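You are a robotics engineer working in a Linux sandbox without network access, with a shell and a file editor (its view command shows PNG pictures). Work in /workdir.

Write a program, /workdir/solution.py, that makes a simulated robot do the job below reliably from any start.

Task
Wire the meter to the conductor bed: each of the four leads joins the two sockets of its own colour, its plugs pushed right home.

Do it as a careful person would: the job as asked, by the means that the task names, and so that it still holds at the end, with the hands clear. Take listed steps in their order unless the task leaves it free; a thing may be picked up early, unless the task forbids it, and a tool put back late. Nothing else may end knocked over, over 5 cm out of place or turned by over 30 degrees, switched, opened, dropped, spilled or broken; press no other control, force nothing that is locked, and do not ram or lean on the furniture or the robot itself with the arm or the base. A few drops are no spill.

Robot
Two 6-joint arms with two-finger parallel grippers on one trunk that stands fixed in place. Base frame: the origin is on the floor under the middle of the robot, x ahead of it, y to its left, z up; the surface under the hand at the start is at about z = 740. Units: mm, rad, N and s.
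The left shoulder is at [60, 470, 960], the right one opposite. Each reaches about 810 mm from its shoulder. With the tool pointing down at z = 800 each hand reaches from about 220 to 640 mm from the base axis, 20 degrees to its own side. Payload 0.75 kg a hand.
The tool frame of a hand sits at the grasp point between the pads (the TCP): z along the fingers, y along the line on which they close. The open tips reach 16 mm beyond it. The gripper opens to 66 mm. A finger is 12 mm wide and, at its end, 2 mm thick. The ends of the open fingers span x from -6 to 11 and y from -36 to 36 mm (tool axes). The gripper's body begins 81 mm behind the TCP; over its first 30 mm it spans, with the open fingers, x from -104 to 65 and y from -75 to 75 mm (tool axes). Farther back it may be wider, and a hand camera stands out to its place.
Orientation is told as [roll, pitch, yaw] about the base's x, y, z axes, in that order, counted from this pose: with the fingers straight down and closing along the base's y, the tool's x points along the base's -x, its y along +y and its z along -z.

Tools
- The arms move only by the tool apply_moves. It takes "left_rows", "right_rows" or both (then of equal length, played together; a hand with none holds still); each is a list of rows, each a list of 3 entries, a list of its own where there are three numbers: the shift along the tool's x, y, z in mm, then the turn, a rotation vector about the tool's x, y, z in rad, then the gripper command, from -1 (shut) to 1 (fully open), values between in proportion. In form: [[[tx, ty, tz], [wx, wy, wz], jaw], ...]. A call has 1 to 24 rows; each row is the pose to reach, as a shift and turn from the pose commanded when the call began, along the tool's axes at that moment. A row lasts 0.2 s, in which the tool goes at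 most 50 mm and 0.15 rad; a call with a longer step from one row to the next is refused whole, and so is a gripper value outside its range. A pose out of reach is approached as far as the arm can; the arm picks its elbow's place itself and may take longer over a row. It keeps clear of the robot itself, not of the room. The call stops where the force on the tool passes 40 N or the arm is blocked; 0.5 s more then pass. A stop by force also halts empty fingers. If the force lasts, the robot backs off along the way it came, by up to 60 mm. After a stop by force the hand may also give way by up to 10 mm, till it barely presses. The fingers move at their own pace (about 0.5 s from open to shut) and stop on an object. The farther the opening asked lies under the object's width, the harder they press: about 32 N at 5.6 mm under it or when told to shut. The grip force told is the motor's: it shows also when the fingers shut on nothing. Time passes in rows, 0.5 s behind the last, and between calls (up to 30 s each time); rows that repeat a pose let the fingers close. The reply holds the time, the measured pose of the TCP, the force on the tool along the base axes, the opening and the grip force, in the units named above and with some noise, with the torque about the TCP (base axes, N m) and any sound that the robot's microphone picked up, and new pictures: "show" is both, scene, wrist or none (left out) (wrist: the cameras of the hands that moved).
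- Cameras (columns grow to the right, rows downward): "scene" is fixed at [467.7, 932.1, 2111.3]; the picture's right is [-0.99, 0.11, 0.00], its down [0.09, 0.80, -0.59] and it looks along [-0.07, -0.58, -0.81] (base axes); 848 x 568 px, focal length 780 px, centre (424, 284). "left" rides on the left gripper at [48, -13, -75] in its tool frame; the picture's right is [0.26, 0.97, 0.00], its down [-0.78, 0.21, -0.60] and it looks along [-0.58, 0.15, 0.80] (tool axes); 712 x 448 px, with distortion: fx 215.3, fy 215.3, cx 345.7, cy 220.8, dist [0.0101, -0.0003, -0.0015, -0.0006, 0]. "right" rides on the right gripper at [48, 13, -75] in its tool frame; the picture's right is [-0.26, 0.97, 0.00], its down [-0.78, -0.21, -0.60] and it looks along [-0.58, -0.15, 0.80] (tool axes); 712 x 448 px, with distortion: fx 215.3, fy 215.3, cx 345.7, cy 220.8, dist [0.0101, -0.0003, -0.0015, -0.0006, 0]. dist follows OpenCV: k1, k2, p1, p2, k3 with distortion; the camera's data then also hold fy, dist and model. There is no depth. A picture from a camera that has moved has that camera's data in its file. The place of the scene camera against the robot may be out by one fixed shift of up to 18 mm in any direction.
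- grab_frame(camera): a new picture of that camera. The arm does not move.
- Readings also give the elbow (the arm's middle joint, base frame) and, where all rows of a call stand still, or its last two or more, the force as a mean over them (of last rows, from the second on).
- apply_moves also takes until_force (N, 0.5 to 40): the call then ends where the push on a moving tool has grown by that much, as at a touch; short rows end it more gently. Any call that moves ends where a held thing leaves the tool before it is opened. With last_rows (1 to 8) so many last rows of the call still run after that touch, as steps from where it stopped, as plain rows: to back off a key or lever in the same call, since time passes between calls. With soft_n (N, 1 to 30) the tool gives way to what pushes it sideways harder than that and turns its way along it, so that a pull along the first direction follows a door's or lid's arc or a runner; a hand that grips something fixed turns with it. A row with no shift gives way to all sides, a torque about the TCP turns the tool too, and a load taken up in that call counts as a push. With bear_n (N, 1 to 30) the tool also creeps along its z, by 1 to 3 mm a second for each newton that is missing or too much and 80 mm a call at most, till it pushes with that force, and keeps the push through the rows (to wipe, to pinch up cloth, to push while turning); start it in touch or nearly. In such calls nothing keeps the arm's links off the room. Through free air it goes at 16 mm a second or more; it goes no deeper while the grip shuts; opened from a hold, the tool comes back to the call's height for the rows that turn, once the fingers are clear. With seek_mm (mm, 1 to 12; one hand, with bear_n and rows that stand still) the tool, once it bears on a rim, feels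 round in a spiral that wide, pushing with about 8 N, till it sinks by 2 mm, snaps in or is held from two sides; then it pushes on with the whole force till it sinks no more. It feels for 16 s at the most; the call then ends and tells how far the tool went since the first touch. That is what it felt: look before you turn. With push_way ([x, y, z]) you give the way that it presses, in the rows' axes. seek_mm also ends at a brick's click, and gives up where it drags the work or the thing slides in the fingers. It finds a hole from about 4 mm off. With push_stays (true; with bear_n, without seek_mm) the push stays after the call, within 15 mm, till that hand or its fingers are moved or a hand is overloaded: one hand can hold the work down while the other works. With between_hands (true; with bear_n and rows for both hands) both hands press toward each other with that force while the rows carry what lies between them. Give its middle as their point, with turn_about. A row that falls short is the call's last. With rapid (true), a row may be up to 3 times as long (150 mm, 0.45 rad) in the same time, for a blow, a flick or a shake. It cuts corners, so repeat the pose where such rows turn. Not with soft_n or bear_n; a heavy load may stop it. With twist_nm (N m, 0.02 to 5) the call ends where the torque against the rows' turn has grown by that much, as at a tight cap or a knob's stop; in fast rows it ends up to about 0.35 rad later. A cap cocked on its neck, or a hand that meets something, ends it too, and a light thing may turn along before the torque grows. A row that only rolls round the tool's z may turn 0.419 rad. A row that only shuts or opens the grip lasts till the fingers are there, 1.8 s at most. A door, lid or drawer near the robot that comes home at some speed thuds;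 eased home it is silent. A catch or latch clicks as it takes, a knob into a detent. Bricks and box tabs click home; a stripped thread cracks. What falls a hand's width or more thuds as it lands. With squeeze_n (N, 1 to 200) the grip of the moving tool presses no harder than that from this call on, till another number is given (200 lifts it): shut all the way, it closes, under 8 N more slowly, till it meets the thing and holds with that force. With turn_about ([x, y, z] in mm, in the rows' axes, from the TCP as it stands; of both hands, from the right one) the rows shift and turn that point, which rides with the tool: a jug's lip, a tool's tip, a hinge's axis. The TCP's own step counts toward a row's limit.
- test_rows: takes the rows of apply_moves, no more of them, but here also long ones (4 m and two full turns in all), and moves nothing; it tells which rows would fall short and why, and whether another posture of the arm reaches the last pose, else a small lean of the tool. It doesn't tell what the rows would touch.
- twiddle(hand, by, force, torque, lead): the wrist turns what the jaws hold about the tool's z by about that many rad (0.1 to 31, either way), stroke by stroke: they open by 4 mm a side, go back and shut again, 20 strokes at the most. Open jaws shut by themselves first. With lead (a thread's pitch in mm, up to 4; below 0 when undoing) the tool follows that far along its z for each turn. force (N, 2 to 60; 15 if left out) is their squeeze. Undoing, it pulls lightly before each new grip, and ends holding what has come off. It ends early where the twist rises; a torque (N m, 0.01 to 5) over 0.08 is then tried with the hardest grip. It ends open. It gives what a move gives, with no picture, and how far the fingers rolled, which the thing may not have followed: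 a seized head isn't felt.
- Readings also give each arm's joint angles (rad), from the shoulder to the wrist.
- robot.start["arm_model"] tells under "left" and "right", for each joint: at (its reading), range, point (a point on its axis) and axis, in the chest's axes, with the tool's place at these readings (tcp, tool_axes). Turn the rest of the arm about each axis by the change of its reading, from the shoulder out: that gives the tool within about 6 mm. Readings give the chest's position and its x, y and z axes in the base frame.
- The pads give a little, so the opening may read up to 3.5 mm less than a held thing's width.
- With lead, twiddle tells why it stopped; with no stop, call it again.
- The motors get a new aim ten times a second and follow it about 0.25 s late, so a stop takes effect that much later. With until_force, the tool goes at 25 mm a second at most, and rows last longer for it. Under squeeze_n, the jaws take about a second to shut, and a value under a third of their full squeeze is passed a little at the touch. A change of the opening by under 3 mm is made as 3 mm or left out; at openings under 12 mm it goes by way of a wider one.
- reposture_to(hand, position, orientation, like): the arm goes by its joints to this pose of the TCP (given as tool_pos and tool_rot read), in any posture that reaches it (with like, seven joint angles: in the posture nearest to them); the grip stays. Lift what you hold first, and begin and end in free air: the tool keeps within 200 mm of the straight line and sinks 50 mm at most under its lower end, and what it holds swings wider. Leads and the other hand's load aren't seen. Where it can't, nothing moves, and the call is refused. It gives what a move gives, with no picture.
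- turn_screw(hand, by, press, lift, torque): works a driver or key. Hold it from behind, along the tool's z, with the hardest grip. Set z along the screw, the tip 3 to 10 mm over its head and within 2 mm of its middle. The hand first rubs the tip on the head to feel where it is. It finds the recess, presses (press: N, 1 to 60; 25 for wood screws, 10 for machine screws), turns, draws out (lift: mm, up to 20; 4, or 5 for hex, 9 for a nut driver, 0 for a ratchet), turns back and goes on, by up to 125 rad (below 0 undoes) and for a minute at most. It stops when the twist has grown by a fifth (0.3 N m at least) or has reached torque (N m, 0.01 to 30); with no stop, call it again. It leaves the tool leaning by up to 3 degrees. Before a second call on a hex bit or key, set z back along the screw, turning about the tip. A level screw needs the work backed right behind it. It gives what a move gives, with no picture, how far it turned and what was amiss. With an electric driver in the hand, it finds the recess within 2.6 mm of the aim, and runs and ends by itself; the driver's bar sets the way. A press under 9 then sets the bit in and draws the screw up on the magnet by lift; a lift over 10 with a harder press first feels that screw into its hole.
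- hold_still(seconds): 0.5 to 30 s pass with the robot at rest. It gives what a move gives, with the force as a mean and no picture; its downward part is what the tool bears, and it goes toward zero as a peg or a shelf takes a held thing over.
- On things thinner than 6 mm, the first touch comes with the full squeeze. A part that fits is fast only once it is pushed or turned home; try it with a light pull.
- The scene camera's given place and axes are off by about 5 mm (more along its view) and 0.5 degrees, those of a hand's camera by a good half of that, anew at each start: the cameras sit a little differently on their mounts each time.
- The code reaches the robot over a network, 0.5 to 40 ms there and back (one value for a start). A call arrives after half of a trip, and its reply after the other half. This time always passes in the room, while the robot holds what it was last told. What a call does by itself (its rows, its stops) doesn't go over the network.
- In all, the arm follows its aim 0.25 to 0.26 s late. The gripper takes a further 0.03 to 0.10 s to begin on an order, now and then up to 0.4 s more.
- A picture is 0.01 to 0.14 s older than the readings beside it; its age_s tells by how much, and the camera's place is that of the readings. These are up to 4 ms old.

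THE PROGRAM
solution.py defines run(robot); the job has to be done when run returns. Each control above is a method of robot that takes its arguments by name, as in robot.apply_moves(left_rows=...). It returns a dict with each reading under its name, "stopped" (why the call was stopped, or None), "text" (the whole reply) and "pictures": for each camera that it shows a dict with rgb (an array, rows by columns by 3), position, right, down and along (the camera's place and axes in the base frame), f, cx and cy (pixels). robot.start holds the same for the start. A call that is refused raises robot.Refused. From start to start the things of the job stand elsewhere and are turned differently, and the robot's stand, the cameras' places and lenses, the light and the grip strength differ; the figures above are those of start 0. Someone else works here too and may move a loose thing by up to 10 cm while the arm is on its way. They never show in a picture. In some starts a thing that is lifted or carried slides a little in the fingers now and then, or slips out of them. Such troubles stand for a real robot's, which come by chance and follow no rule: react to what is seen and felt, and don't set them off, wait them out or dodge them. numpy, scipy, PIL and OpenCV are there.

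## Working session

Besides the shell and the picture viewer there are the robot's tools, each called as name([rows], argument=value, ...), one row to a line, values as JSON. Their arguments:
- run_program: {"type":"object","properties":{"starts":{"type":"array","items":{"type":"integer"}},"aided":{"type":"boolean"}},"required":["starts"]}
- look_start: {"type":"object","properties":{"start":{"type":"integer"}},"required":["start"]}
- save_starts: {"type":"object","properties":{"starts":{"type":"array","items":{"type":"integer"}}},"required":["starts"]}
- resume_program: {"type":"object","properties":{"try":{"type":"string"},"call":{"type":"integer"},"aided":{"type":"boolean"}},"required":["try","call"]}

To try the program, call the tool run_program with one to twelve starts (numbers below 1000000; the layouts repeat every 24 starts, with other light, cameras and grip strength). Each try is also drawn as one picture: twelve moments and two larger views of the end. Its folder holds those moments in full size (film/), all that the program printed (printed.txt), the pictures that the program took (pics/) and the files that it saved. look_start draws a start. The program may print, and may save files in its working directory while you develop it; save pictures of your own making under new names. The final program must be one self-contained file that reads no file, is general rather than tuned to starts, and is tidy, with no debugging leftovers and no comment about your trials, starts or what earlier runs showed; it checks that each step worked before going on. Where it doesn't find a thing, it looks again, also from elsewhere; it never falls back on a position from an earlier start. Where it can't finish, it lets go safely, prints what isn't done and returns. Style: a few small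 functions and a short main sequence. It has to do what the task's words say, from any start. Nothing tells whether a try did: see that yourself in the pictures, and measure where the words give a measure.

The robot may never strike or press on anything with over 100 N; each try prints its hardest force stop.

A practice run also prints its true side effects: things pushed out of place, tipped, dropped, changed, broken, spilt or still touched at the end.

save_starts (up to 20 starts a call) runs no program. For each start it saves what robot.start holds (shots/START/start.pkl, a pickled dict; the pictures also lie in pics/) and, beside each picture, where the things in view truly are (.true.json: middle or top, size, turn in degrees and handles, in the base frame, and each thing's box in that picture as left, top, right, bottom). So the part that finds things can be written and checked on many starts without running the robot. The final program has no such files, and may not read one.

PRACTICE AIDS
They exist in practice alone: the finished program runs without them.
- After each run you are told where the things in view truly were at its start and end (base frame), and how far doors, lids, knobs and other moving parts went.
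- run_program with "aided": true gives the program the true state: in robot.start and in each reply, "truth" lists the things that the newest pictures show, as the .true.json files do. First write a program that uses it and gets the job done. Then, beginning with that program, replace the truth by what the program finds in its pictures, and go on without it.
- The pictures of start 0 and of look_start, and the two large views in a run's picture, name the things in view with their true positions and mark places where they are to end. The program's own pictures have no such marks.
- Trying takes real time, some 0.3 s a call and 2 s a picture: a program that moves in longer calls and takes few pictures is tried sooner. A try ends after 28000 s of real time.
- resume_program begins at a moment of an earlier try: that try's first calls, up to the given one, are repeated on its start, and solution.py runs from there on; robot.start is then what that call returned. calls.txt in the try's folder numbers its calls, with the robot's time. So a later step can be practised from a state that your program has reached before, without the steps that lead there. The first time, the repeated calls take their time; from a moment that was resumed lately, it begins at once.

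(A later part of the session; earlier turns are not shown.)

```bash
cd /workdir && wc runs/013_start0/log.txt && head -c 14000 runs/013_start0/log.txt
```

```text
  656 16016 96595 runs/013_start0/log.txt
0 left [-0.12  0.22  0.03]
0 right [-0.66 -0.4   4.42]
9 inspect left red [520.56 329.03 779.8 ] seated None ring (array([521.6 , 330.92, 784.41]), array([ 1.  ,  0.03, -0.01]), array([1.  , 1.  , 0.03])) 
11 inspect left yellow [521.91 229.92 782.42] seated None ring (array([522.39, 231.23, 783.76]), array([ 1.  ,  0.03, -0.02]), array([1.  , 1.  , 0.02])) 
13 inspect left red [523.2   77.97 787.2 ] seated None ring (array([522.89,  76.16, 783.44]), array([ 1.  ,  0.03, -0.03]), array([1.  , 1.  , 0.05])) 
14 inspect left yellow [524.55  28.97 788.01] seated None ring (array([523.2 ,  26.16, 783.32]), array([ 1.  ,  0.03, -0.02]), array([1.  , 1.  , 0.09])) 
16 inspect left blue [523.58 -18.24 790.39] seated None ring (array([521.41, -23.49, 784.31]), array([ 1.  ,  0.03, -0.04]), array([ 1.  ,  0.98, -0.04])) 
18 inspect left black [523.77 -65.8  792.  ] seated None ring (array([521.01, -73.37, 784.58]), array([ 1.  ,  0.02, -0.03]), array([ 1.  ,  1.  , -0.05])) 
29 inspect right black [ 517.49 -304.8   780.59] seated None ring (array([ 520.07, -316.63,  786.99]), array([ 1.  , -0.01,  0.01]), array([ 1.  ,  1.  , -0.11])) 
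31 inspect right blue [ 522.2  -208.56  781.61] seated None ring (array([ 521.05, -217.65,  787.06]), array([ 1.  , -0.02,  0.01]), array([ 1.  ,  0.99, -0.06])) 
40 survey left [('blue', array([447.,   5.]), -85, array([1.  , 0.92, 0.  ])), ('blue', array([393.,  -0.]), -85, array([1.  , 0.75, 0.  ])), ('black', array([ 466., -213.]), 60, array([0.85, 0.9 , 0.  ])), ('black', array([ 423., -181.]), 64, array([0.87, 0.87, 0.  ])), ('blue', array([393.,   4.]), -85, array([1.  , 0.91, 0.  ])), ('red', array([278.,  68.]), -80, array([1.  , 0.99, 0.  ])), ('red', array([225.,  59.]), -81, array([1.  , 0.91, 0.  ])), ('yellow', array([304., -73.]), 113, array([0.81, 0.97, 0.  ]))]
50 survey right [('black', array([ 463., -199.]), 49, array([0.81, 0.89, 0.  ])), ('black', array([ 423., -165.]), 52, array([0.81, 0.84, 0.  ])), ('blue', array([457.,  21.]), -89, array([0.81, 0.97, 0.  ])), ('blue', array([402.,  18.]), -89, array([0.74, 0.8 , 0.  ])), ('blue', array([405.,  18.]), -89, array([0.81, 0.93, 0.  ])), ('blue', array([461.,  51.]), 93, array([0.83, 0.75, 0.  ])), ('red', array([291.,  89.]), -84, array([0.81, 0.91, 0.  ])), ('yellow', array([256., -72.]), 109, array([1.  , 0.92, 0.  ])), ('yellow', array([307., -56.]), 109, array([1.  , 0.86, 0.  ]))]
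50 JOB right black [ 462.8  -199.11  746.4 ] -> [521.01 -73.37 784.58]
59 inspect right black [521.01 -73.37 784.58] seated [496.37 -64.08 820.76  -0.06  -0.02   7.03   0.29   0.54] ring (array([519.72, -63.04, 789.07]), array([ 1.  , -0.01,  0.01]), array([ 1.  ,  1.  , -0.14])) 
62   again 60 [(array([ 413.24, -186.14,  764.73]), 56, array([0.64, 0.96, 0.  ])), (array([ 460.73, -203.21,  745.41]), 50, array([1.  , 0.87, 0.  ]))] ([453.0, -215.0, 746.0], 90)
62   grip 9 [22.  0.] room 13
64   again 24 [(array([ 458.73, -203.18,  745.43]), 50, array([0.98, 0.92, 0.  ]))] ([453.0, -215.0, 746.0], 90)
66   down [0.7  0.02 2.55] [-5.7, -5.3, 20.7]
67   shut [ 4.4  -2.88  2.45] 11.4
70   held [14.35 -0.2  -1.13 -0.02 -0.01  1.    0.88] 11.4
74   sight 45 0 held [14.5   0.04 -1.06 -0.07 -0.    0.96  0.87] ring [516.66 -62.65 788.37] [ 1.    0.69 -0.13] tip-ring [-42.26   1.76   1.54] [-0.   -0.    0.05] ([453.0, -73.0, 787.0], 94)
76   sight 20 0 held [14.43  0.31 -1.56 -0.07  0.    1.    0.81] ring [518.37 -63.76 787.86] [ 1.    0.68 -0.12] tip-ring [-21.41   0.8    1.14] [ 0.  0. -0.] ([475.0, -74.0, 788.0], 91)
82   enter 0 1 [-2.38  1.64  0.4 ] [3.19 0.95 1.3 ] [ 5.28 -1.23 -0.33] [ 5.36 -1.1  -0.4 ] [-10.8, -7.3, 2.4]
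85   sight 45 0 held [14.57 -0.17 -0.89 -0.07 -0.01  1.    0.84] ring [518.98 -63.99 787.99] [ 1.    0.59 -0.09] tip-ring [-45.02  -1.44  -3.35] [-0.   -0.02  0.  ] ([452.0, -76.0, 783.0], 91)
86   sight 20 0 held [14.46  0.2  -0.86 -0.06 -0.    1.    0.78] ring [519.35 -63.92 787.55] [ 0.97  0.7  -0.1 ] tip-ring [-21.28   1.34   1.73] [-0.   -0.   -0.01] ([476.0, -74.0, 788.0], 91)
92   enter 0 1 [-2.8   0.19  2.26] [4.21 1.28 1.69] [4.41 1.18 1.39] [4.61 1.22 1.6 ] [-3.4, 1.0, 2.5]
95   sight 45 0 held [14.3   0.01 -1.12 -0.07 -0.01  0.96  0.86] ring [517.42 -63.65 788.31] [ 1.    0.62 -0.14] tip-ring [-43.15  -0.63  -3.58] [-0.   -0.02 -0.  ] ([452.0, -76.0, 783.0], 91)
97   sight 20 0 held [14.39  0.19 -1.05 -0.06 -0.01  0.96  0.81] ring [519.08 -63.9  787.74] [ 1.    0.64 -0.09] tip-ring [-21.75  -0.78   1.55] [-0.   -0.01 -0.01] ([475.0, -76.0, 788.0], 91)
103   enter 0 -1 [-3.39  1.23 -0.59] [ 3.81  0.63 -1.69] [ 4.29  0.44 -1.85] [ 4.45  0.33 -2.15] [-6.6, -2.5, 1.0]
106   sight 45 0 held [14.56  0.06 -0.96 -0.07 -0.01  0.92  0.85] ring [517.93 -63.8  788.35] [ 1.    0.59 -0.11] tip-ring [-43.04  -2.07  -3.12] [-0.   -0.02 -0.  ] ([453.0, -77.0, 784.0], 91)
107   sight 20 0 held [14.44  0.25 -1.01 -0.06 -0.01  1.    0.8 ] ring [519.21 -63.94 787.57] [ 1.    0.66 -0.1 ] tip-ring [-22.31   0.07   2.1 ] [-0.   -0.01 -0.  ] ([475.0, -75.0, 788.0], 91)
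113   enter 1.5 2 [-2.72  3.81  2.56] [4.4  2.88 2.93] [4.68 3.12 2.36] [4.75 2.95 2.39] [-8.9, -5.4, 1.7]
116   sight 45 0 held [14.6   0.06 -1.05 -0.07 -0.01  0.92  0.87] ring [518.47 -63.81 788.24] [ 1.    0.59 -0.13] tip-ring [-44.61  -1.86  -1.71] [-0.   -0.01 -0.  ] ([452.0, -77.0, 785.0], 91)
118   sight 20 0 held [14.48  0.29 -0.89 -0.07 -0.01  0.96  0.81] ring [519.08 -63.92 787.71] [ 1.    0.66 -0.1 ] tip-ring [-21.47   0.16   0.84] [-0.   -0.01  0.  ] ([475.0, -75.0, 787.0], 91)
124   enter -1.5 2 [-2.57 -1.21  1.94] [3.73 0.36 1.94] [4.61 0.16 1.37] [4.8  0.05 1.34] [-10.6, -7.5, 2.1]
126   sight 45 0 held [14.89  0.01 -1.38 -0.09 -0.01  0.93  0.87] ring [518.24 -63.75 788.35] [ 1.    0.6  -0.12] tip-ring [-42.21  -0.95  -1.97] [-0.   -0.01  0.02] ([454.0, -76.0, 785.0], 91)
128   sight 20 0 held [14.67  0.11 -0.94 -0.07 -0.    0.96  0.84] ring [518.93 -64.21 788.04] [ 1.    0.7  -0.11] tip-ring [-22.4    1.26   1.44] [ 0.    0.   -0.02] ([474.0, -74.0, 789.0], 90)
134   enter 0 4 [-2.94  0.12  3.44] [4.01 0.8  3.21] [5.34 0.35 3.07] [5.41 0.11 3.11] [-12.0, -9.1, -0.3]
137   sight 45 0 held [14.61 -0.22 -1.54 -0.08 -0.01  0.96  0.87] ring [518.33 -64.24 788.48] [ 1.    0.59 -0.12] tip-ring [-43.67  -1.73  -1.07] [-0.   -0.01 -0.  ] ([452.0, -77.0, 786.0], 90)
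139   sight 20 0 held [14.81  0.26 -1.45 -0.08 -0.    0.96  0.82] ring [518.75 -63.96 787.98] [ 1.    0.68 -0.12] tip-ring [-21.73   0.88   2.16] [-0.   -0.01 -0.  ] ([474.0, -74.0, 789.0], 90)
145   enter 1.5 -1 [-3.22  3.29 -0.6 ] [ 5.06  1.92 -1.37] [ 5.23  1.07 -2.14] [ 5.31  0.98 -2.11] [-3.1, 1.5, 1.4]
148   sight 45 0 held [14.52 -0.25 -1.01 -0.07 -0.01  0.92  0.86] ring [518.45 -64.43 788.35] [ 1.   0.6 -0.1] tip-ring [-43.13  -2.14  -2.15] [-0.   -0.02 -0.02] ([453.0, -77.0, 785.0], 90)
149   sight 20 0 held [14.11  0.23 -1.52 -0.08 -0.    1.    0.8 ] ring [519.12 -63.97 787.52] [ 0.94  0.67 -0.12] tip-ring [-20.09   0.19   1.57] [-0.   -0.01  0.01] ([477.0, -75.0, 788.0], 91)
156   enter -1.5 -1 [-3.62 -0.23 -0.73] [ 1.82 -2.65 -1.83] [ 4.29 -4.05 -3.4 ] [ 4.48 -3.5  -3.03] [-16.3, -13.1, 0.6]
157 SETBACK the pin does not find the socket
173 survey right [('black', array([ 482., -154.]), -25, array([1.  , 0.94, 0.  ])), ('blue', array([457.,  21.]), -89, array([0.81, 0.97, 0.  ])), ('blue', array([402.,  18.]), -88, array([0.69, 0.69, 0.  ])), ('black', array([370.,  59.]), 53, array([1.  , 0.99, 0.  ])), ('blue', array([405.,  18.]), -89, array([0.81, 0.95, 0.  ])), ('blue', array([462.,  51.]), 90, array([0.9 , 0.72, 0.  ])), ('red', array([291.,  89.]), -84, array([0.81, 0.92, 0.  ])), ('yellow', array([256., -72.]), 110, array([1.  , 0.91, 0.  ])), ('yellow', array([313., -56.]), 100, array([1.  , 0.86, 1.  ]))]
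173 JOB right black [ 481.83 -154.05  746.4 ] -> [519.12 -63.97 787.52]
180   again 60 [(array([ 476.65, -150.75,  745.06]), -24, array([1.  , 0.99, 0.  ]))] ([467.0, -161.0, 746.0], 90)
180   grip 0 [22.  0.] room 25
182   again 24 [(array([ 473.71, -151.11,  745.52]), -24, array([0.94, 0.99, 0.  ]))] ([467.0, -161.0, 746.0], 90)
184   down [ 0.78 -0.25  3.17] [-1.5, -1.6, 11.8]
185   shut [0.98 1.55 3.17] 11.4
188   held [15.   -0.19 -2.99 -0.02 -0.    1.    0.88] 11.4
191   sight 45 0 held [14.66 -0.21 -2.78 -0.03 -0.    0.93  0.87] ring [516.88 -62.77 788.19] [ 1.    0.71 -0.15] tip-ring [-42.9    1.86  -0.29] [-0.   -0.    0.01] ([452.0, -73.0, 787.0], 88)
193   sight 20 0 held [14.44 -0.18 -2.2  -0.02 -0.    0.89  0.78] ring [518.12 -63.38 787.86] [ 1.    0.71 -0.11] tip-ring [-19.55   1.07   0.7 ] [ 0.    0.01 -0.01] ([476.0, -74.0, 788.0], 87)
199   enter 0 1 [-3.57  0.71  0.83] [ 3.48 -0.24  1.97] [ 5.78 -1.81  1.37] [ 5.97 -1.91  1.27] [-11.4, -8.3, 1.6]
202   sight 45 0 held [14.87 -0.34 -2.64 -0.03 -0.01  0.88  0.87] ring [517.36 -63.07 788.47] [ 1.    0.57 -0.17] tip-ring [-42.49  -2.41  -2.24] [-0.   -0.01  0.  ] ([452.0, -77.0, 785.0], 88)
204   sight 20 0 held [14.58 -0.39 -2.43 -0.02 -0.    0.93  0.82] ring [518.15 -63.31 787.96] [ 1.    0.69 -0.11] tip-ring [-21.79   0.92   0.42] [ 0.   -0.   -0.01] ([474.0, -74.0, 788.0], 87)
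210   enter 0 1 [-3.89  1.02  1.72] [ 4.27  1.17 -0.44] [ 5.77  0.07 -1.54] [ 5.75 -0.07 -1.68] [-5.6, -1.8, 1.2]
213   sight 45 0 held [14.52 -0.26 -2.6  -0.04 -0.01  0.85  0.88] ring [517.29 -62.92 788.31] [ 1.    0.59 -0.15] tip-ring [-42.47  -1.96  -2.59] [-0.   -0.01  0.01] ([453.0, -77.0, 785.0], 88)
214   sight 20 0 held [14.9  -0.03 -2.4  -0.03  0.    0.89  0.79] ring [518.4  -63.28 788.04] [ 1.    0.7  -0.11] tip-ring [-21.03   1.45   0.72] [ 0.    0.   -0.01] ([474.0, -73.0, 788.0], 87)
220   enter 0 -1 [-3.03  0.85  0.22] [ 3.93 -0.05 -0.84] [ 6.03 -1.72 -1.34] [ 6.03 -1.66 -1.64] [-7.9, -4.6, 0.3]
223   sight 45 0 held [14.76 -0.13 -2.7  -0.03 -0.    0.92  0.87] ring [517.62 -62.99 788.26] [ 1.    0.6  -0.14] tip-ring [-43.76  -0.78  -1.03] [-0.   -0.01  0.  ] ([451.0, -76.0, 786.0], 88)
225   sight 20 0 held [14.62  0.11 -2.56 -0.02  0.01  0.93  0.84] ring [518.21 -63.32 788.02] [ 1.   0.7 -0.1] tip-ring [-23.19   1.01  -0.26] [ 0.    0.01 -0.01] ([472.0, -74.0, 787.0], 87)
231   enter 1.5 2 [-1.99  1.98  3.44] [3.41 2.61 1.54] [ 5.81 -0.31 -0.46] [ 5.87  0.02 -0.86] [-15.2, -12.8, 1.1]
234   sight 45 0 held [14.67 -0.45 -2.42 -0.03 -0.01  0.81  0.87] ring [516.91 -63.02 788.6 ] [ 1.    0.59 -0.14] tip-ring [-43.18  -2.19  -2.86] [-0.   -0.02 -0.01] ([451.0, -77.0, 785.0], 88)
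236   sight 20 0 held [14.27 -0.04 -2.31 -0.02  0.    0.89  0.82] ring [517.93 -63.28 788.05] [ 1.    0.7  -0.11] tip-ring [-20.37   1.03  -0.2 ] [ 0.    0.01 -0.01] ([475.0, -74.0, 787.0], 88)
242   enter -1.5 2 [-3.6  -0.13  1.87] [ 3.72 -1.23  3.84] [ 5.86 -3.6   2.97] [ 6.03 -3.65  3.2 ] [-11.5, -10.1, 0.1]
245   sight 45 0 held [14.83 -0.51 -2.64 -0.03 -0.01  0.81  0.88] ring [517.06 -63.02 788.45] [ 1.    0.59 -0.16] tip-ring [-42.74  -1.71  -2.6 ] [-0.   -0.01  0.  ] ([452.0, -76.0, 785.0], 88)
247   sight 20 0 held [14.48 -0.14 -2.51 -0.03  0.    0.93  0.81] ring [518.13 -63.29 788.06] [ 1.    0.75 -0.1 ] tip-ring [-23.75   2.37   1.78] [ 0.    0.   -0.01] ([472.0, -72.0, 789.0], 87)
253   enter 0 4 [-2.97 -0.5   3.79] [4.23 0.65 4.29] [ 5.89 -0.59  3.88] [ 6.22 -0.41  4.21] [-12.5, -8.9, 2.2]
256   sight 45 0 held [14.58 -0.31 -2.24 -0.05 -0.01  1.    0.88] ring [517.9 -63.2 788.2] [ 1.    0.6  -0.14] tip-ring [-44.17  -1.26   0.01] [-0.   -0.01  0.02] ([451.0, -76.0, 787.0], 91)
258   sight 20 0 held [14.57  0.26 -1.76 -0.05 -0.    0.96  0.76] ring [518.47 -63.33 788.07] [ 0.94  0.7  -0.1 ] tip-ring [-20.43   1.52   1.94] [ 0.   -0.   -0.01] ([476.0, -73.0, 789.0], 89)
264   enter 1.5 -1 [-3.03  2.25 -1.06] [ 2.85  1.6  -1.03] [ 5.64 -1.04 -2.13] [ 5.83 -0.66 -2.66] [-6.4, -3.1, 0.6]
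267   sight 45 0 held [14.42 -0.16 -2.12 -0.06 -0.01  0.89  0.86] ring [517.67 -63.49 788.33] [ 1.    0.6  -0.14] tip-ring [-43.77  -1.18  -3.56] [-0.   -0.01  0.  ] ([452.0, -76.0, 784.0], 90)
268   sight 20 0 held [14.45 -0.13 -1.84 -0.05 -0.01  1.    0.81] ring [518.62 -63.57 787.91] [ 1.    0.78 -0.11] tip-ring [-20.69   1.71   0.69] [ 0.   -0.01 -0.01] ([475.0, -73.0, 787.0], 89)
275   enter -1.5 -1 [-3.67 -0.41 -0.44] [ 3.28 -0.86  0.9 ] [ 5.25 -2.91 -0.17] [ 5.32 -3.15 -0.14] [-14.7, -12.4, 1.2]
276 SETBACK the pin does not find the socket
292 survey right [('blue', array([457.,  21.]), -89, array([0.81, 0.97, 0.  ])), ('blue', array([402.,  18.]), -89, array([0.74, 0.79, 0.  ])), ('black', array([350.,  53.]), 23, array([1.  , 0.96, 0.  ])), ('black', array([299.,  66.]), 40, array([1.  , 0.95, 0.  ])), ('blue', array([405.,  17.]), -89, array([0.81, 0.93, 0.  ])), ('blue', array([461.,  55.]), 91, array([0.65, 0.7 , 0.  ])), ('red', array([290.,  93.]), -85, array([0.74, 0.91, 0.  ])), ('yellow', array([237., -24.]), 111, array([1.  , 0.89, 1.  ])), ('yellow', array([213., -86.]), 108, array([1.  , 0.76, 0.38]))]
292 JOB left blue [446.93   4.67 746.4 ] -> [521.41 -23.49 784.31]
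304   again 60 [(array([389.47,  -0.26, 746.37]), -86, array([0.98, 0.99, 0.  ])), (array([444.4 ,   3.76, 744.53]), -85, array([1.  , 0.92, 0.  ]))] ([443.0, 14.0, 746.0], 90)
304   grip 10 [22. 10.] room 24
306   again 24 [(array([444.74,   6.42, 745.87]), -85, array([1.  , 0.94, 0.  ]))] ([443.0, 14.0, 746.0], 90)
308   down [-0.16 -0.15  2.39] [-2.1, 3.2, 11.3]
310   shut [-0.86 -0.75  1.09] 12.0
312   held [15.13  1.17 -3.17 -0.   -0.    0.97  0.85] 12.0
318   sight 45 0 held [14.54  0.11 -2.84  0.01 -0.    0.92  0.83] ring [520.88 -22.36 783.21] [ 1.    0.78 -0.08] tip-ring [-44.99  -4.11   5.38] [ 0.   -0.01 -0.  ] ([452.0, -28.0, 790.0], 89)
320   sight 20 0 held [14.3   0.01 -2.92 -0.01 -0.01  0.93  0.79] ring [521.67 -23.01 783.68] [ 1.    0.6  -0.03] tip-ring [-20.8    1.04   1.41] [ 0.   -0.    0.01] ([477.0, -24.0, 786.0], 89)
326   enter 0 1 [-4.48 -0.77  1.  ] [ 3.06 -1.12  0.48] [ 5.04  0.08 -2.05] [ 5.97 -0.3  -1.99] [-11.5, 9.7, 1.7]
329   sight 45 0 held [14.74 -0.12 -2.58 -0.02 -0.01 
```

View /workdir/runs/013_start0/film.png

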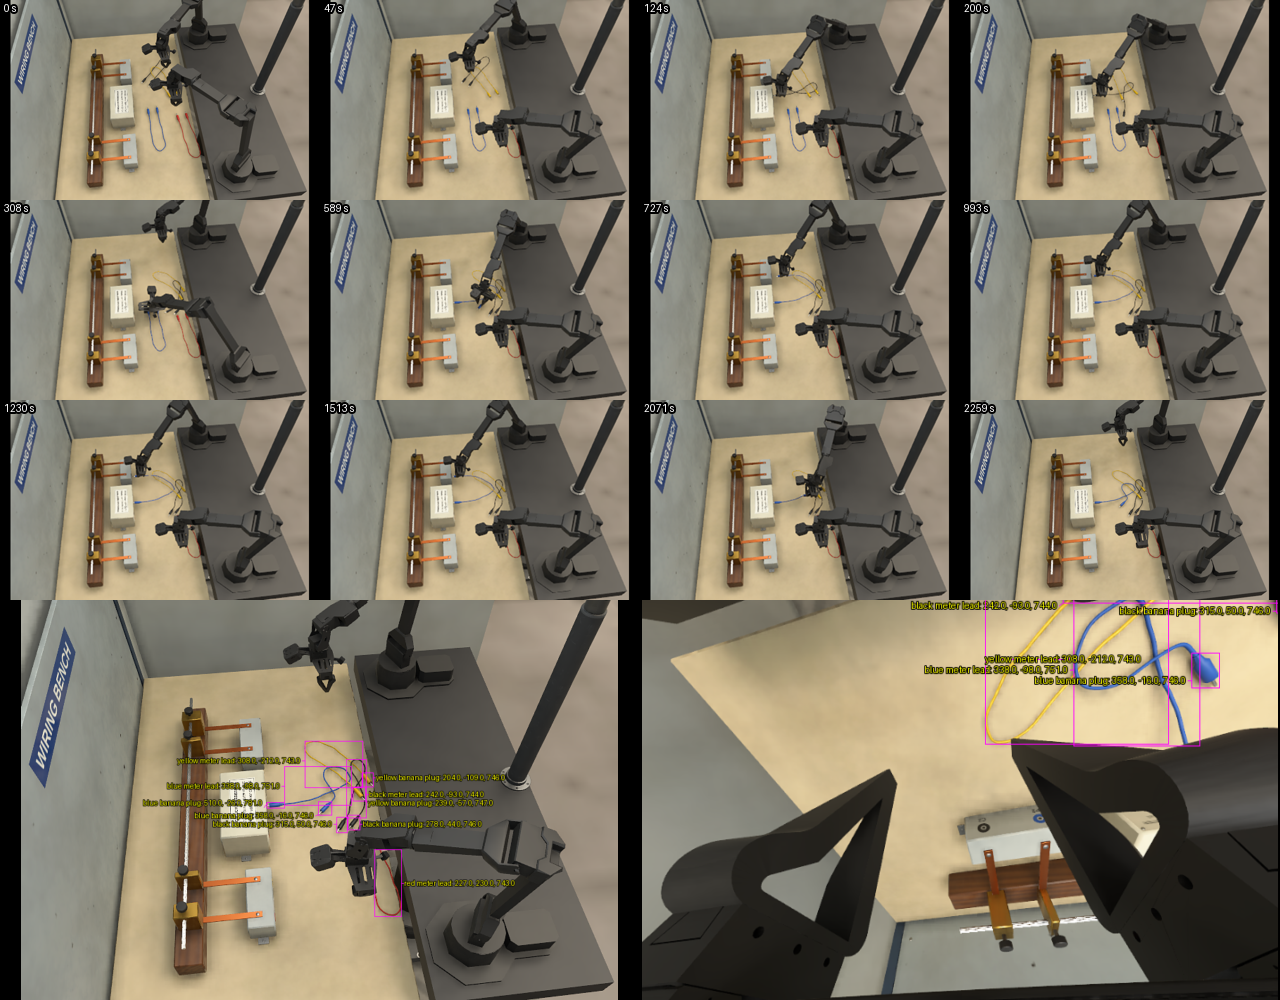

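```bash
cd /workdir && grep -nE "enter|press|JOB|SETB|STOP|inspect" runs/013_start0/log.txt | sed -n 28,110p | cut -c1-220
```

```text
77:275   enter -1.5 -1 [-3.67 -0.41 -0.44] [ 3.28 -0.86  0.9 ] [ 5.25 -2.91 -0.17] [ 5.32 -3.15 -0.14] [-14.7, -12.4, 1.2]
78:276 SETBACK the pin does not find the socket
80:292 JOB left blue [446.93   4.67 746.4 ] -> [521.41 -23.49 784.31]
89:326   enter 0 1 [-4.48 -0.77  1.  ] [ 3.06 -1.12  0.48] [ 5.04  0.08 -2.05] [ 5.97 -0.3  -1.99] [-11.5, 9.7, 1.7]
92:337   enter 0 1 [-1.8  -1.03  2.43] [ 1.95 -1.8   1.14] [ 2.77 -0.4  -0.82] [ 3.48 -0.47 -1.39] [2.0, -4.8, 0.1]
95:348   enter 0 -1 [-1.85  0.3  -0.83] [ 2.92 -1.82 -0.66] [ 4.49 -0.65 -1.69] [ 5.16 -0.91 -1.72] [-2.5, -0.5, 1.3]
98:359   enter 1.5 2 [-3.    0.9   4.54] [3.19 1.79 2.47] [3.25 1.57 0.1 ] [3.28 1.17 0.11] [-17.7, 16.0, 2.5]
101:369   enter -1.5 2 [-1.81 -1.63  2.95] [ 2.4  -1.61  2.04] [ 4.45 -0.73 -2.08] [ 5.84 -0.69 -2.4 ] [-14.9, 14.2, 1.6]
104:380   enter 0 4 [-2.18 -0.53  5.58] [ 3.31 -1.56  4.58] [ 3.17 -2.69  3.96] [ 3.23 -2.75  3.97] [-15.8, 14.8, 1.2]
107:390   enter 1.5 -1 [-3.63  1.34 -0.4 ] [ 3.22  0.91 -1.5 ] [ 4.02  0.55 -2.86] [ 5.04 -0.23 -2.4 ] [-11.8, 11.5, 0.6]
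110:401   enter -1.5 -1 [-3.97 -1.8   0.31] [ 3.32 -3.3  -0.01] [ 4.85 -1.65 -3.05] [ 7.19 -0.77 -2.45] [-10.0, 7.9, 2.1]
111:402   press 16 [11.   -0.66 -2.49] [-0.2, -3.5, -0.4]
112:404   press 21 [12.74 -0.69 -1.56] [-10.6, 5.7, -0.4]
113:405   press 21 [12.94 -0.69 -1.56] [-15.4, 8.8, -0.1]
114:410 inspect left blue [521.64 -22.74 783.52] seated [516.94 -23.59 782.51  -0.01  -0.01   7.35   0.96   0.93] ring None ([511.0, -25.0, 782.0], 91)
116:415 JOB right blue [408.42 -14.92 746.4 ] -> [ 521.05 -217.65  787.06]
125:445 JOB right blue [357.57 -70.28 746.4 ] -> [ 521.05 -217.65  787.06]
134:469 JOB right blue [362.85 -67.83 746.4 ] -> [ 521.05 -217.65  787.06]
143:493   enter 0 1 [-2.76  0.92  1.87] [3.28 0.95 0.5 ] [3.25 1.12 0.23] [3.33 1.02 0.26] [-13.5, -7.5, 1.9]
146:503   enter 0 1 [-3.77  0.21  0.38] [ 4.35 -0.08  1.05] [ 4.43 -0.16  0.68] [ 4.5  -0.19  1.11] [-13.7, -7.2, 1.1]
149:514   enter 0 -1 [-3.44  0.23 -0.31] [ 3.33  1.05 -1.18] [ 3.39  0.9  -1.79] [ 3.53  0.67 -1.77] [-15.7, -7.7, 2.8]
152:524   enter 1.5 2 [-3.83  0.98  1.78] [3.02 2.68 1.14] [3.07 2.78 0.7 ] [3.95 3.84 0.56] [-10.4, -3.2, 4.6]
155:534   enter -1.5 2 [-3.81 -0.43  2.17] [ 3.38 -0.68  2.37] [ 4.05 -1.53  2.  ] [ 4.2  -1.79  2.1 ] [-15.5, -8.8, 1.8]
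158:544   enter 0 4 [-1.92  0.57  3.64] [ 3.93 -0.25  4.88] [ 4.31 -0.85  4.41] [ 5.44 -0.48  5.18] [-10.1, -4.3, 0.8]
161:555   enter 1.5 -1 [-3.22  2.05 -1.64] [3.58 1.92 0.16] [5.27 1.47 0.92] [5.41 1.28 1.08] [-13.9, -7.4, 0.9]
164:565   enter -1.5 -1 [-3.25 -0.58 -2.42] [ 3.64  0.06 -1.35] [ 5.35 -1.84 -1.42] [ 5.33 -2.2  -1.25] [-11.0, -5.5, -1.4]
165:566 SETBACK the pin does not find the socket
167:582 JOB right blue [393.56  19.2  746.4 ] -> [ 519.09 -217.35  786.39]
176:606   enter 0 1 [-2.49 -0.68  0.78] [ 3.83 -0.54  0.55] [ 4.08 -0.53 -0.09] [ 4.82 -0.8  -1.27] [-13.4, -7.7, 0.7]
179:617   enter 0 1 [-3.61 -1.01  0.45] [3.65 0.71 1.03] [4.69 0.32 0.45] [4.85 0.09 0.44] [-15.7, -7.8, 2.5]
182:627   enter 0 -1 [-1.79 -0.84 -1.21] [ 5.11 -0.89 -1.71] [ 5.59 -1.17 -2.08] [ 5.56 -1.08 -2.25] [-8.3, -4.2, -0.3]
185:638   enter 1.5 2 [-2.6   1.1   1.87] [3.75 1.9  3.45] [4.62 1.72 2.54] [4.89 1.77 2.57] [-11.0, -3.9, 3.1]
188:648   enter -1.5 2 [-2.94 -1.03  1.17] [ 2.71 -0.41  1.02] [ 4.67 -1.08  1.01] [ 4.83 -1.15  1.2 ] [-8.3, -3.1, 3.5]
191:659   enter 0 4 [-4.29 -0.69  4.66] [3.42 0.35 4.1 ] [4.32 0.22 4.1 ] [ 4.51 -0.06  4.36] [-12.5, -6.2, 1.0]
194:669   enter 1.5 -1 [-2.47  3.01 -1.54] [ 2.85  0.23 -1.17] [ 3.82 -1.34 -1.44] [ 4.11 -1.43 -1.58] [-12.3, -5.2, -0.3]
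197:680   enter -1.5 -1 [-2.7  -0.72 -2.27] [ 5.17 -1.14 -1.38] [ 5.84 -0.92 -1.85] [ 6.   -1.18 -1.86] [-7.4, -2.1, 2.9]
198:681 SETBACK the pin does not find the socket
200:697 JOB right blue [387.16  22.79 746.4 ] -> [ 518.92 -217.69  786.88]
209:723   enter 0 1 [-3.37 -0.52  0.89] [ 4.01 -0.2   1.45] [ 4.86 -0.36  0.91] [ 4.72 -0.29  1.2 ] [-13.7, -7.8, 0.0]
212:733   enter 0 1 [-2.82  1.2   1.36] [3.58 0.5  1.56] [3.7  0.34 0.55] [3.79 0.22 0.51] [-15.2, -7.4, 2.8]
215:744   enter 0 -1 [-3.34 -0.18 -2.08] [ 2.77 -0.11 -1.84] [ 5.77 -1.16 -2.34] [ 6.63 -1.77 -3.35] [-11.7, -6.2, 0.4]
218:754   enter 1.5 2 [-3.14  1.07  3.06] [3.64 3.04 1.97] [3.77 3.54 1.49] [3.85 3.47 1.52] [-12.0, -5.6, 0.6]
221:765   enter -1.5 2 [-4.29 -0.68  2.53] [ 3.51 -0.9   1.83] [ 3.77 -0.67  1.22] [ 3.83 -0.78  1.65] [-12.1, -5.3, 1.4]
224:775   enter 0 4 [-3.06  0.64  3.77] [3.49 0.82 3.02] [4.34 0.82 2.57] [4.59 0.6  2.57] [-16.3, -8.0, 1.8]
227:786   enter 1.5 -1 [-2.22  1.39 -0.99] [ 3.94  1.74 -1.11] [ 4.02  1.72 -1.28] [ 4.09  1.59 -1.35] [-5.6, -1.7, 1.4]
230:796   enter -1.5 -1 [-4.28 -2.13 -0.81] [ 2.64 -1.17 -1.33] [ 4.46 -1.87 -0.86] [ 4.62 -2.22 -0.87] [-13.1, -7.0, 0.8]
231:797 SETBACK the pin does not find the socket
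233:814 JOB right blue [391.16  12.49 746.4 ] -> [ 519.91 -218.4   786.75]
242:838   enter 0 1 [-3.57  1.01  1.34] [3.72 0.39 0.2 ] [ 3.8   0.34 -0.67] [ 3.86  0.24 -0.64] [-13.3, -7.4, 0.9]
245:849   enter 0 1 [-3.33  1.67  2.07] [ 3.3  -0.41  1.35] [ 3.6  -0.31  0.64] [ 3.64 -0.33  0.2 ] [-12.7, -5.2, 2.8]
248:859   enter 0 -1 [-3.16  0.26 -1.9 ] [ 2.86 -0.97 -1.03] [ 4.46 -2.13 -1.83] [ 4.63 -2.42 -1.8 ] [-12.7, -7.1, 0.3]
251:870   enter 1.5 2 [-3.49  1.33  1.51] [3.48 2.52 1.44] [3.45 2.69 0.83] [3.55 2.59 0.83] [-10.3, -4.2, -0.6]
254:880   enter -1.5 2 [-3.31 -0.75  1.49] [ 3.49 -1.28  0.69] [ 3.65 -1.28  0.18] [ 3.76 -1.4   0.07] [-16.3, -7.3, 2.1]
257:890   enter 0 4 [-3.85  0.26  3.53] [3.34 0.37 3.9 ] [3.49 0.32 3.25] [3.63 0.03 3.61] [-14.0, -6.4, 0.1]
260:901   enter 1.5 -1 [-3.29  2.52 -1.97] [ 2.63  1.34 -1.19] [ 2.52  1.04 -2.03] [ 2.61  0.79 -2.06] [-12.5, -6.0, 0.5]
263:911   enter -1.5 -1 [-1.98 -1.57 -0.49] [ 3.52 -2.27 -1.19] [ 3.86 -2.09 -1.63] [ 4.16 -2.09 -1.89] [-13.6, -7.4, -0.1]
264:912 SETBACK the pin does not find the socket
266:929 JOB right blue [386.17  28.59 746.4 ] -> [ 520.01 -218.67  786.67]
275:954   enter 0 1 [-2.92 -0.69  1.01] [ 3.72 -0.93  0.46] [ 4.47 -0.78 -0.59] [ 4.53 -0.93 -0.6 ] [-12.3, -5.9, -0.4]
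278:965   enter 0 1 [-1.15 -0.71  1.24] [ 3.81 -0.03 -0.17] [ 3.88 -0.04 -0.25] [ 4.08  0.   -0.35] [-4.4, 0.3, 2.7]
281:975   enter 0 -1 [-3.25 -0.23 -0.35] [ 3.25  0.14 -0.95] [ 4.43 -1.24 -1.72] [ 4.63 -1.34 -1.72] [-11.9, -5.6, 1.6]
284:986   enter 1.5 2 [-2.37  1.53  2.06] [3.36 1.31 1.14] [3.93 0.56 0.31] [4.01 0.6  0.6 ] [-7.9, -1.3, 0.8]
287:996   enter -1.5 2 [-4.67 -2.73  1.73] [ 3.23 -1.36  2.23] [ 3.89 -1.63  2.42] [ 4.01 -1.84  2.44] [-15.4, -8.2, 2.3]
290:1006   enter 0 4 [-4.1   0.85  3.66] [3.55 0.66 4.92] [4.2  0.76 5.27] [4.77 0.18 6.13] [-9.4, -3.2, 2.1]
293:1017   enter 1.5 -1 [-3.78  2.15 -1.21] [ 3.15  2.23 -1.64] [ 3.57  2.39 -2.16] [ 3.34  2.17 -1.73] [-13.6, -6.3, -0.3]
296:1028   enter -1.5 -1 [-3.2  -1.61 -0.58] [ 4.13  1.24 -0.91] [ 4.19  1.09 -2.42] [ 4.27  0.99 -2.4 ] [-14.8, -7.2, 1.4]
297:1029 SETBACK the pin does not find the socket
299:1045 JOB right blue [390.06   3.76 746.4 ] -> [ 519.3  -218.03  786.64]
308:1070   enter 0 1 [-2.92 -0.66  0.99] [3.18 1.16 0.19] [ 3.24  1.43 -0.42] [ 3.38  1.24 -0.46] [-11.7, -3.4, 4.7]
311:1080   enter 0 1 [-3.15  0.72  1.12] [ 3.17 -0.61  0.98] [ 3.22 -0.59  0.74] [ 3.28 -0.36  1.24] [-8.9, -2.5, 2.6]
314:1091   enter 0 -1 [-4.19  2.01 -0.69] [ 3.6   0.79 -0.49] [ 3.64  0.74 -0.97] [ 3.82  0.7  -0.54] [-6.6, -0.6, 2.0]
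317:1102   enter 1.5 2 [-2.26  2.18  1.57] [3.04 2.18 2.07] [3.17 2.4  1.5 ] [3.04 2.36 1.13] [-11.6, -5.0, 2.2]
320:1112   enter -1.5 2 [-3.69 -0.69  3.36] [ 3.09 -1.05  0.89] [ 3.1  -1.03  0.63] [ 3.2  -1.02  1.03] [-11.4, -4.6, 0.4]
323:1123   enter 0 4 [-2.17  0.43  4.72] [ 3.05 -0.68  3.09] [ 4.03 -0.92  2.76] [ 4.17 -0.89  3.  ] [-8.3, -2.8, 1.8]
326:1133   enter 1.5 -1 [-3.67  2.6  -0.78] [ 2.97  1.42 -0.48] [ 3.48  1.35 -1.99] [ 3.6   1.13 -1.96] [-17.4, -8.2, 2.6]
329:1144   enter -1.5 -1 [-3.78 -2.35 -1.04] [ 3.35 -0.24 -0.57] [ 3.58  0.06 -1.14] [ 3.7   0.04 -0.55] [-11.7, -6.6, -0.1]
330:1144 SETBACK the pin does not find the socket
332:1161 JOB right blue [388.83  28.27 746.4 ] -> [ 520.5  -219.21  786.66]
341:1187 JOB right blue [388.03  41.58 746.4 ] -> [ 520.5  -219.21  786.66]
350:1213   enter 0 1 [-4.46  2.02  1.14] [3.26 0.86 0.41] [3.86 0.65 0.21] [4.   0.56 0.17] [-8.2, -0.9, 4.7]
353:1224   enter 0 1 [-3.11  1.24  0.78] [ 3.99 -0.16  1.38] [ 4.56 -0.98  1.41] [ 4.61 -1.23  1.57] [-12.6, -6.2, -1.5]
356:1234   enter 0 -1 [-3.15 -0.69 -2.01] [ 3.57  0.31 -0.14] [ 3.64  0.45 -0.41] [ 3.81  0.29 -0.18] [-8.7, -1.8, 3.4]
359:1244   enter 1.5 2 [-2.56  1.92  1.73] [3.14 2.92 1.83] [4.94 2.37 2.03] [5.26 2.16 1.96] [-8.8, -2.2, 2.6]
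```

```bash
cd /workdir && sed -n 1,110p runs/013_start0/calls.txt | cut -c1-160; ls -la --time-style=full-iso runs/013_start0 | head; ls runs/013_start0/pics | wc -l
```

```text
1 3.2 s apply_moves
2 5.5 s apply_moves
3 8.8 s apply_moves
4 10.7 s apply_moves
5 13.0 s apply_moves
6 14.5 s apply_moves
7 16.3 s apply_moves
8 17.9 s apply_moves
9 19.3 s apply_moves
10 23.6 s apply_moves
11 26.1 s apply_moves
12 29.1 s apply_moves
13 30.7 s apply_moves
14 32.2 s apply_moves
15 34.7 s apply_moves
16 37.6 s apply_moves
17 40.2 s apply_moves
18 44.0 s apply_moves
19 47.0 s apply_moves
20 49.6 s apply_moves
21 58.8 s apply_moves
22 61.8 s apply_moves
23 63.8 s apply_moves
24 65.5 s apply_moves
25 66.8 s apply_moves
26 68.2 s apply_moves
27 69.5 s apply_moves
28 72.5 s apply_moves
29 74.0 s apply_moves
30 75.6 s apply_moves
31 77.5 s apply_moves
32 78.8 s apply_moves
33 80.3 s apply_moves
34 81.9 s apply_moves
35 82.8 s apply_moves
36 84.7 s apply_moves
37 86.3 s apply_moves
38 88.2 s apply_moves
39 89.5 s apply_moves
40 91.0 s apply_moves
41 92.5 s apply_moves
42 93.5 s apply_moves
43 95.2 s apply_moves
44 96.8 s apply_moves
45 98.6 s apply_moves
46 99.9 s apply_moves
47 101.4 s apply_moves
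48 103.0 s apply_moves
49 103.9 s apply_moves
50 105.6 s apply_moves
51 107.2 s apply_moves
52 109.0 s apply_moves
53 110.3 s apply_moves
54 111.9 s apply_moves
55 113.4 s apply_moves
56 114.3 s apply_moves
57 116.0 s apply_moves
58 117.6 s apply_moves
59 119.5 s apply_moves
60 120.8 s apply_moves
61 122.3 s apply_moves
62 123.8 s apply_moves
63 124.8 s apply_moves
64 126.5 s apply_moves
65 128.2 s apply_moves
66 130.0 s apply_moves
67 131.3 s apply_moves
68 132.8 s apply_moves
69 134.3 s apply_moves
70 135.3 s apply_moves
71 137.2 s apply_moves
72 138.8 s apply_moves
73 140.6 s apply_moves
74 142.0 s apply_moves
75 143.5 s apply_moves
76 145.0 s apply_moves
77 145.9 s apply_moves
78 147.8 s apply_moves
79 149.4 s apply_moves
80 151.3 s apply_moves
81 152.6 s apply_moves
82 154.1 s apply_moves
83 155.6 s apply_moves
84 156.6 s apply_moves
85 157.5 s apply_moves
86 159.4 s apply_moves
87 160.7 s apply_moves
88 162.7 s apply_moves
89 164.6 s apply_moves
90 166.1 s apply_moves
91 167.8 s apply_moves
92 170.4 s apply_moves
93 172.8 s apply_moves
94 180.2 s apply_moves
95 181.8 s apply_moves
96 183.7 s apply_moves
97 185.0 s apply_moves
98 186.4 s apply_moves
99 187.7 s apply_moves
100 189.7 s apply_moves
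101 191.0 s apply_moves
102 192.7 s apply_moves
103 194.6 s apply_moves
104 195.9 s apply_moves
105 197.4 s apply_moves
106 198.9 s apply_moves
107 199.9 s apply_moves
108 201.8 s apply_moves
109 203.5 s apply_moves
110 205.3 s apply_moves
total 1432
drwxr-xr-x  4 agent agent    4096 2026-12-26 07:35:03.817517244 +0000 .
drwxr-xr-x 25 agent agent    4096 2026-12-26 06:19:55.477327090 +0000 ..
-rw-r--r--  1 agent agent   33507 1970-01-01 00:00:00.000000000 +0000 calls.txt
drwxr-xr-x  2 agent agent    4096 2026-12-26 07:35:03.705517239 +0000 film
-rw-r--r--  1 agent agent 1230573 1970-01-01 00:00:00.000000000 +0000 film.png
-rw-r--r--  1 agent agent   96595 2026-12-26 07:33:48.861514083 +0000 log.txt
drwxr-xr-x  2 agent agent   32768 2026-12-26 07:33:48.430252394 +0000 pics
-rw-r--r--  1 agent agent     149 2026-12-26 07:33:53.549514280 +0000 printed.txt
-rw-r--r--  1 agent agent   40008 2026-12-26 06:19:55.482565075 +0000 solution.py
846
```

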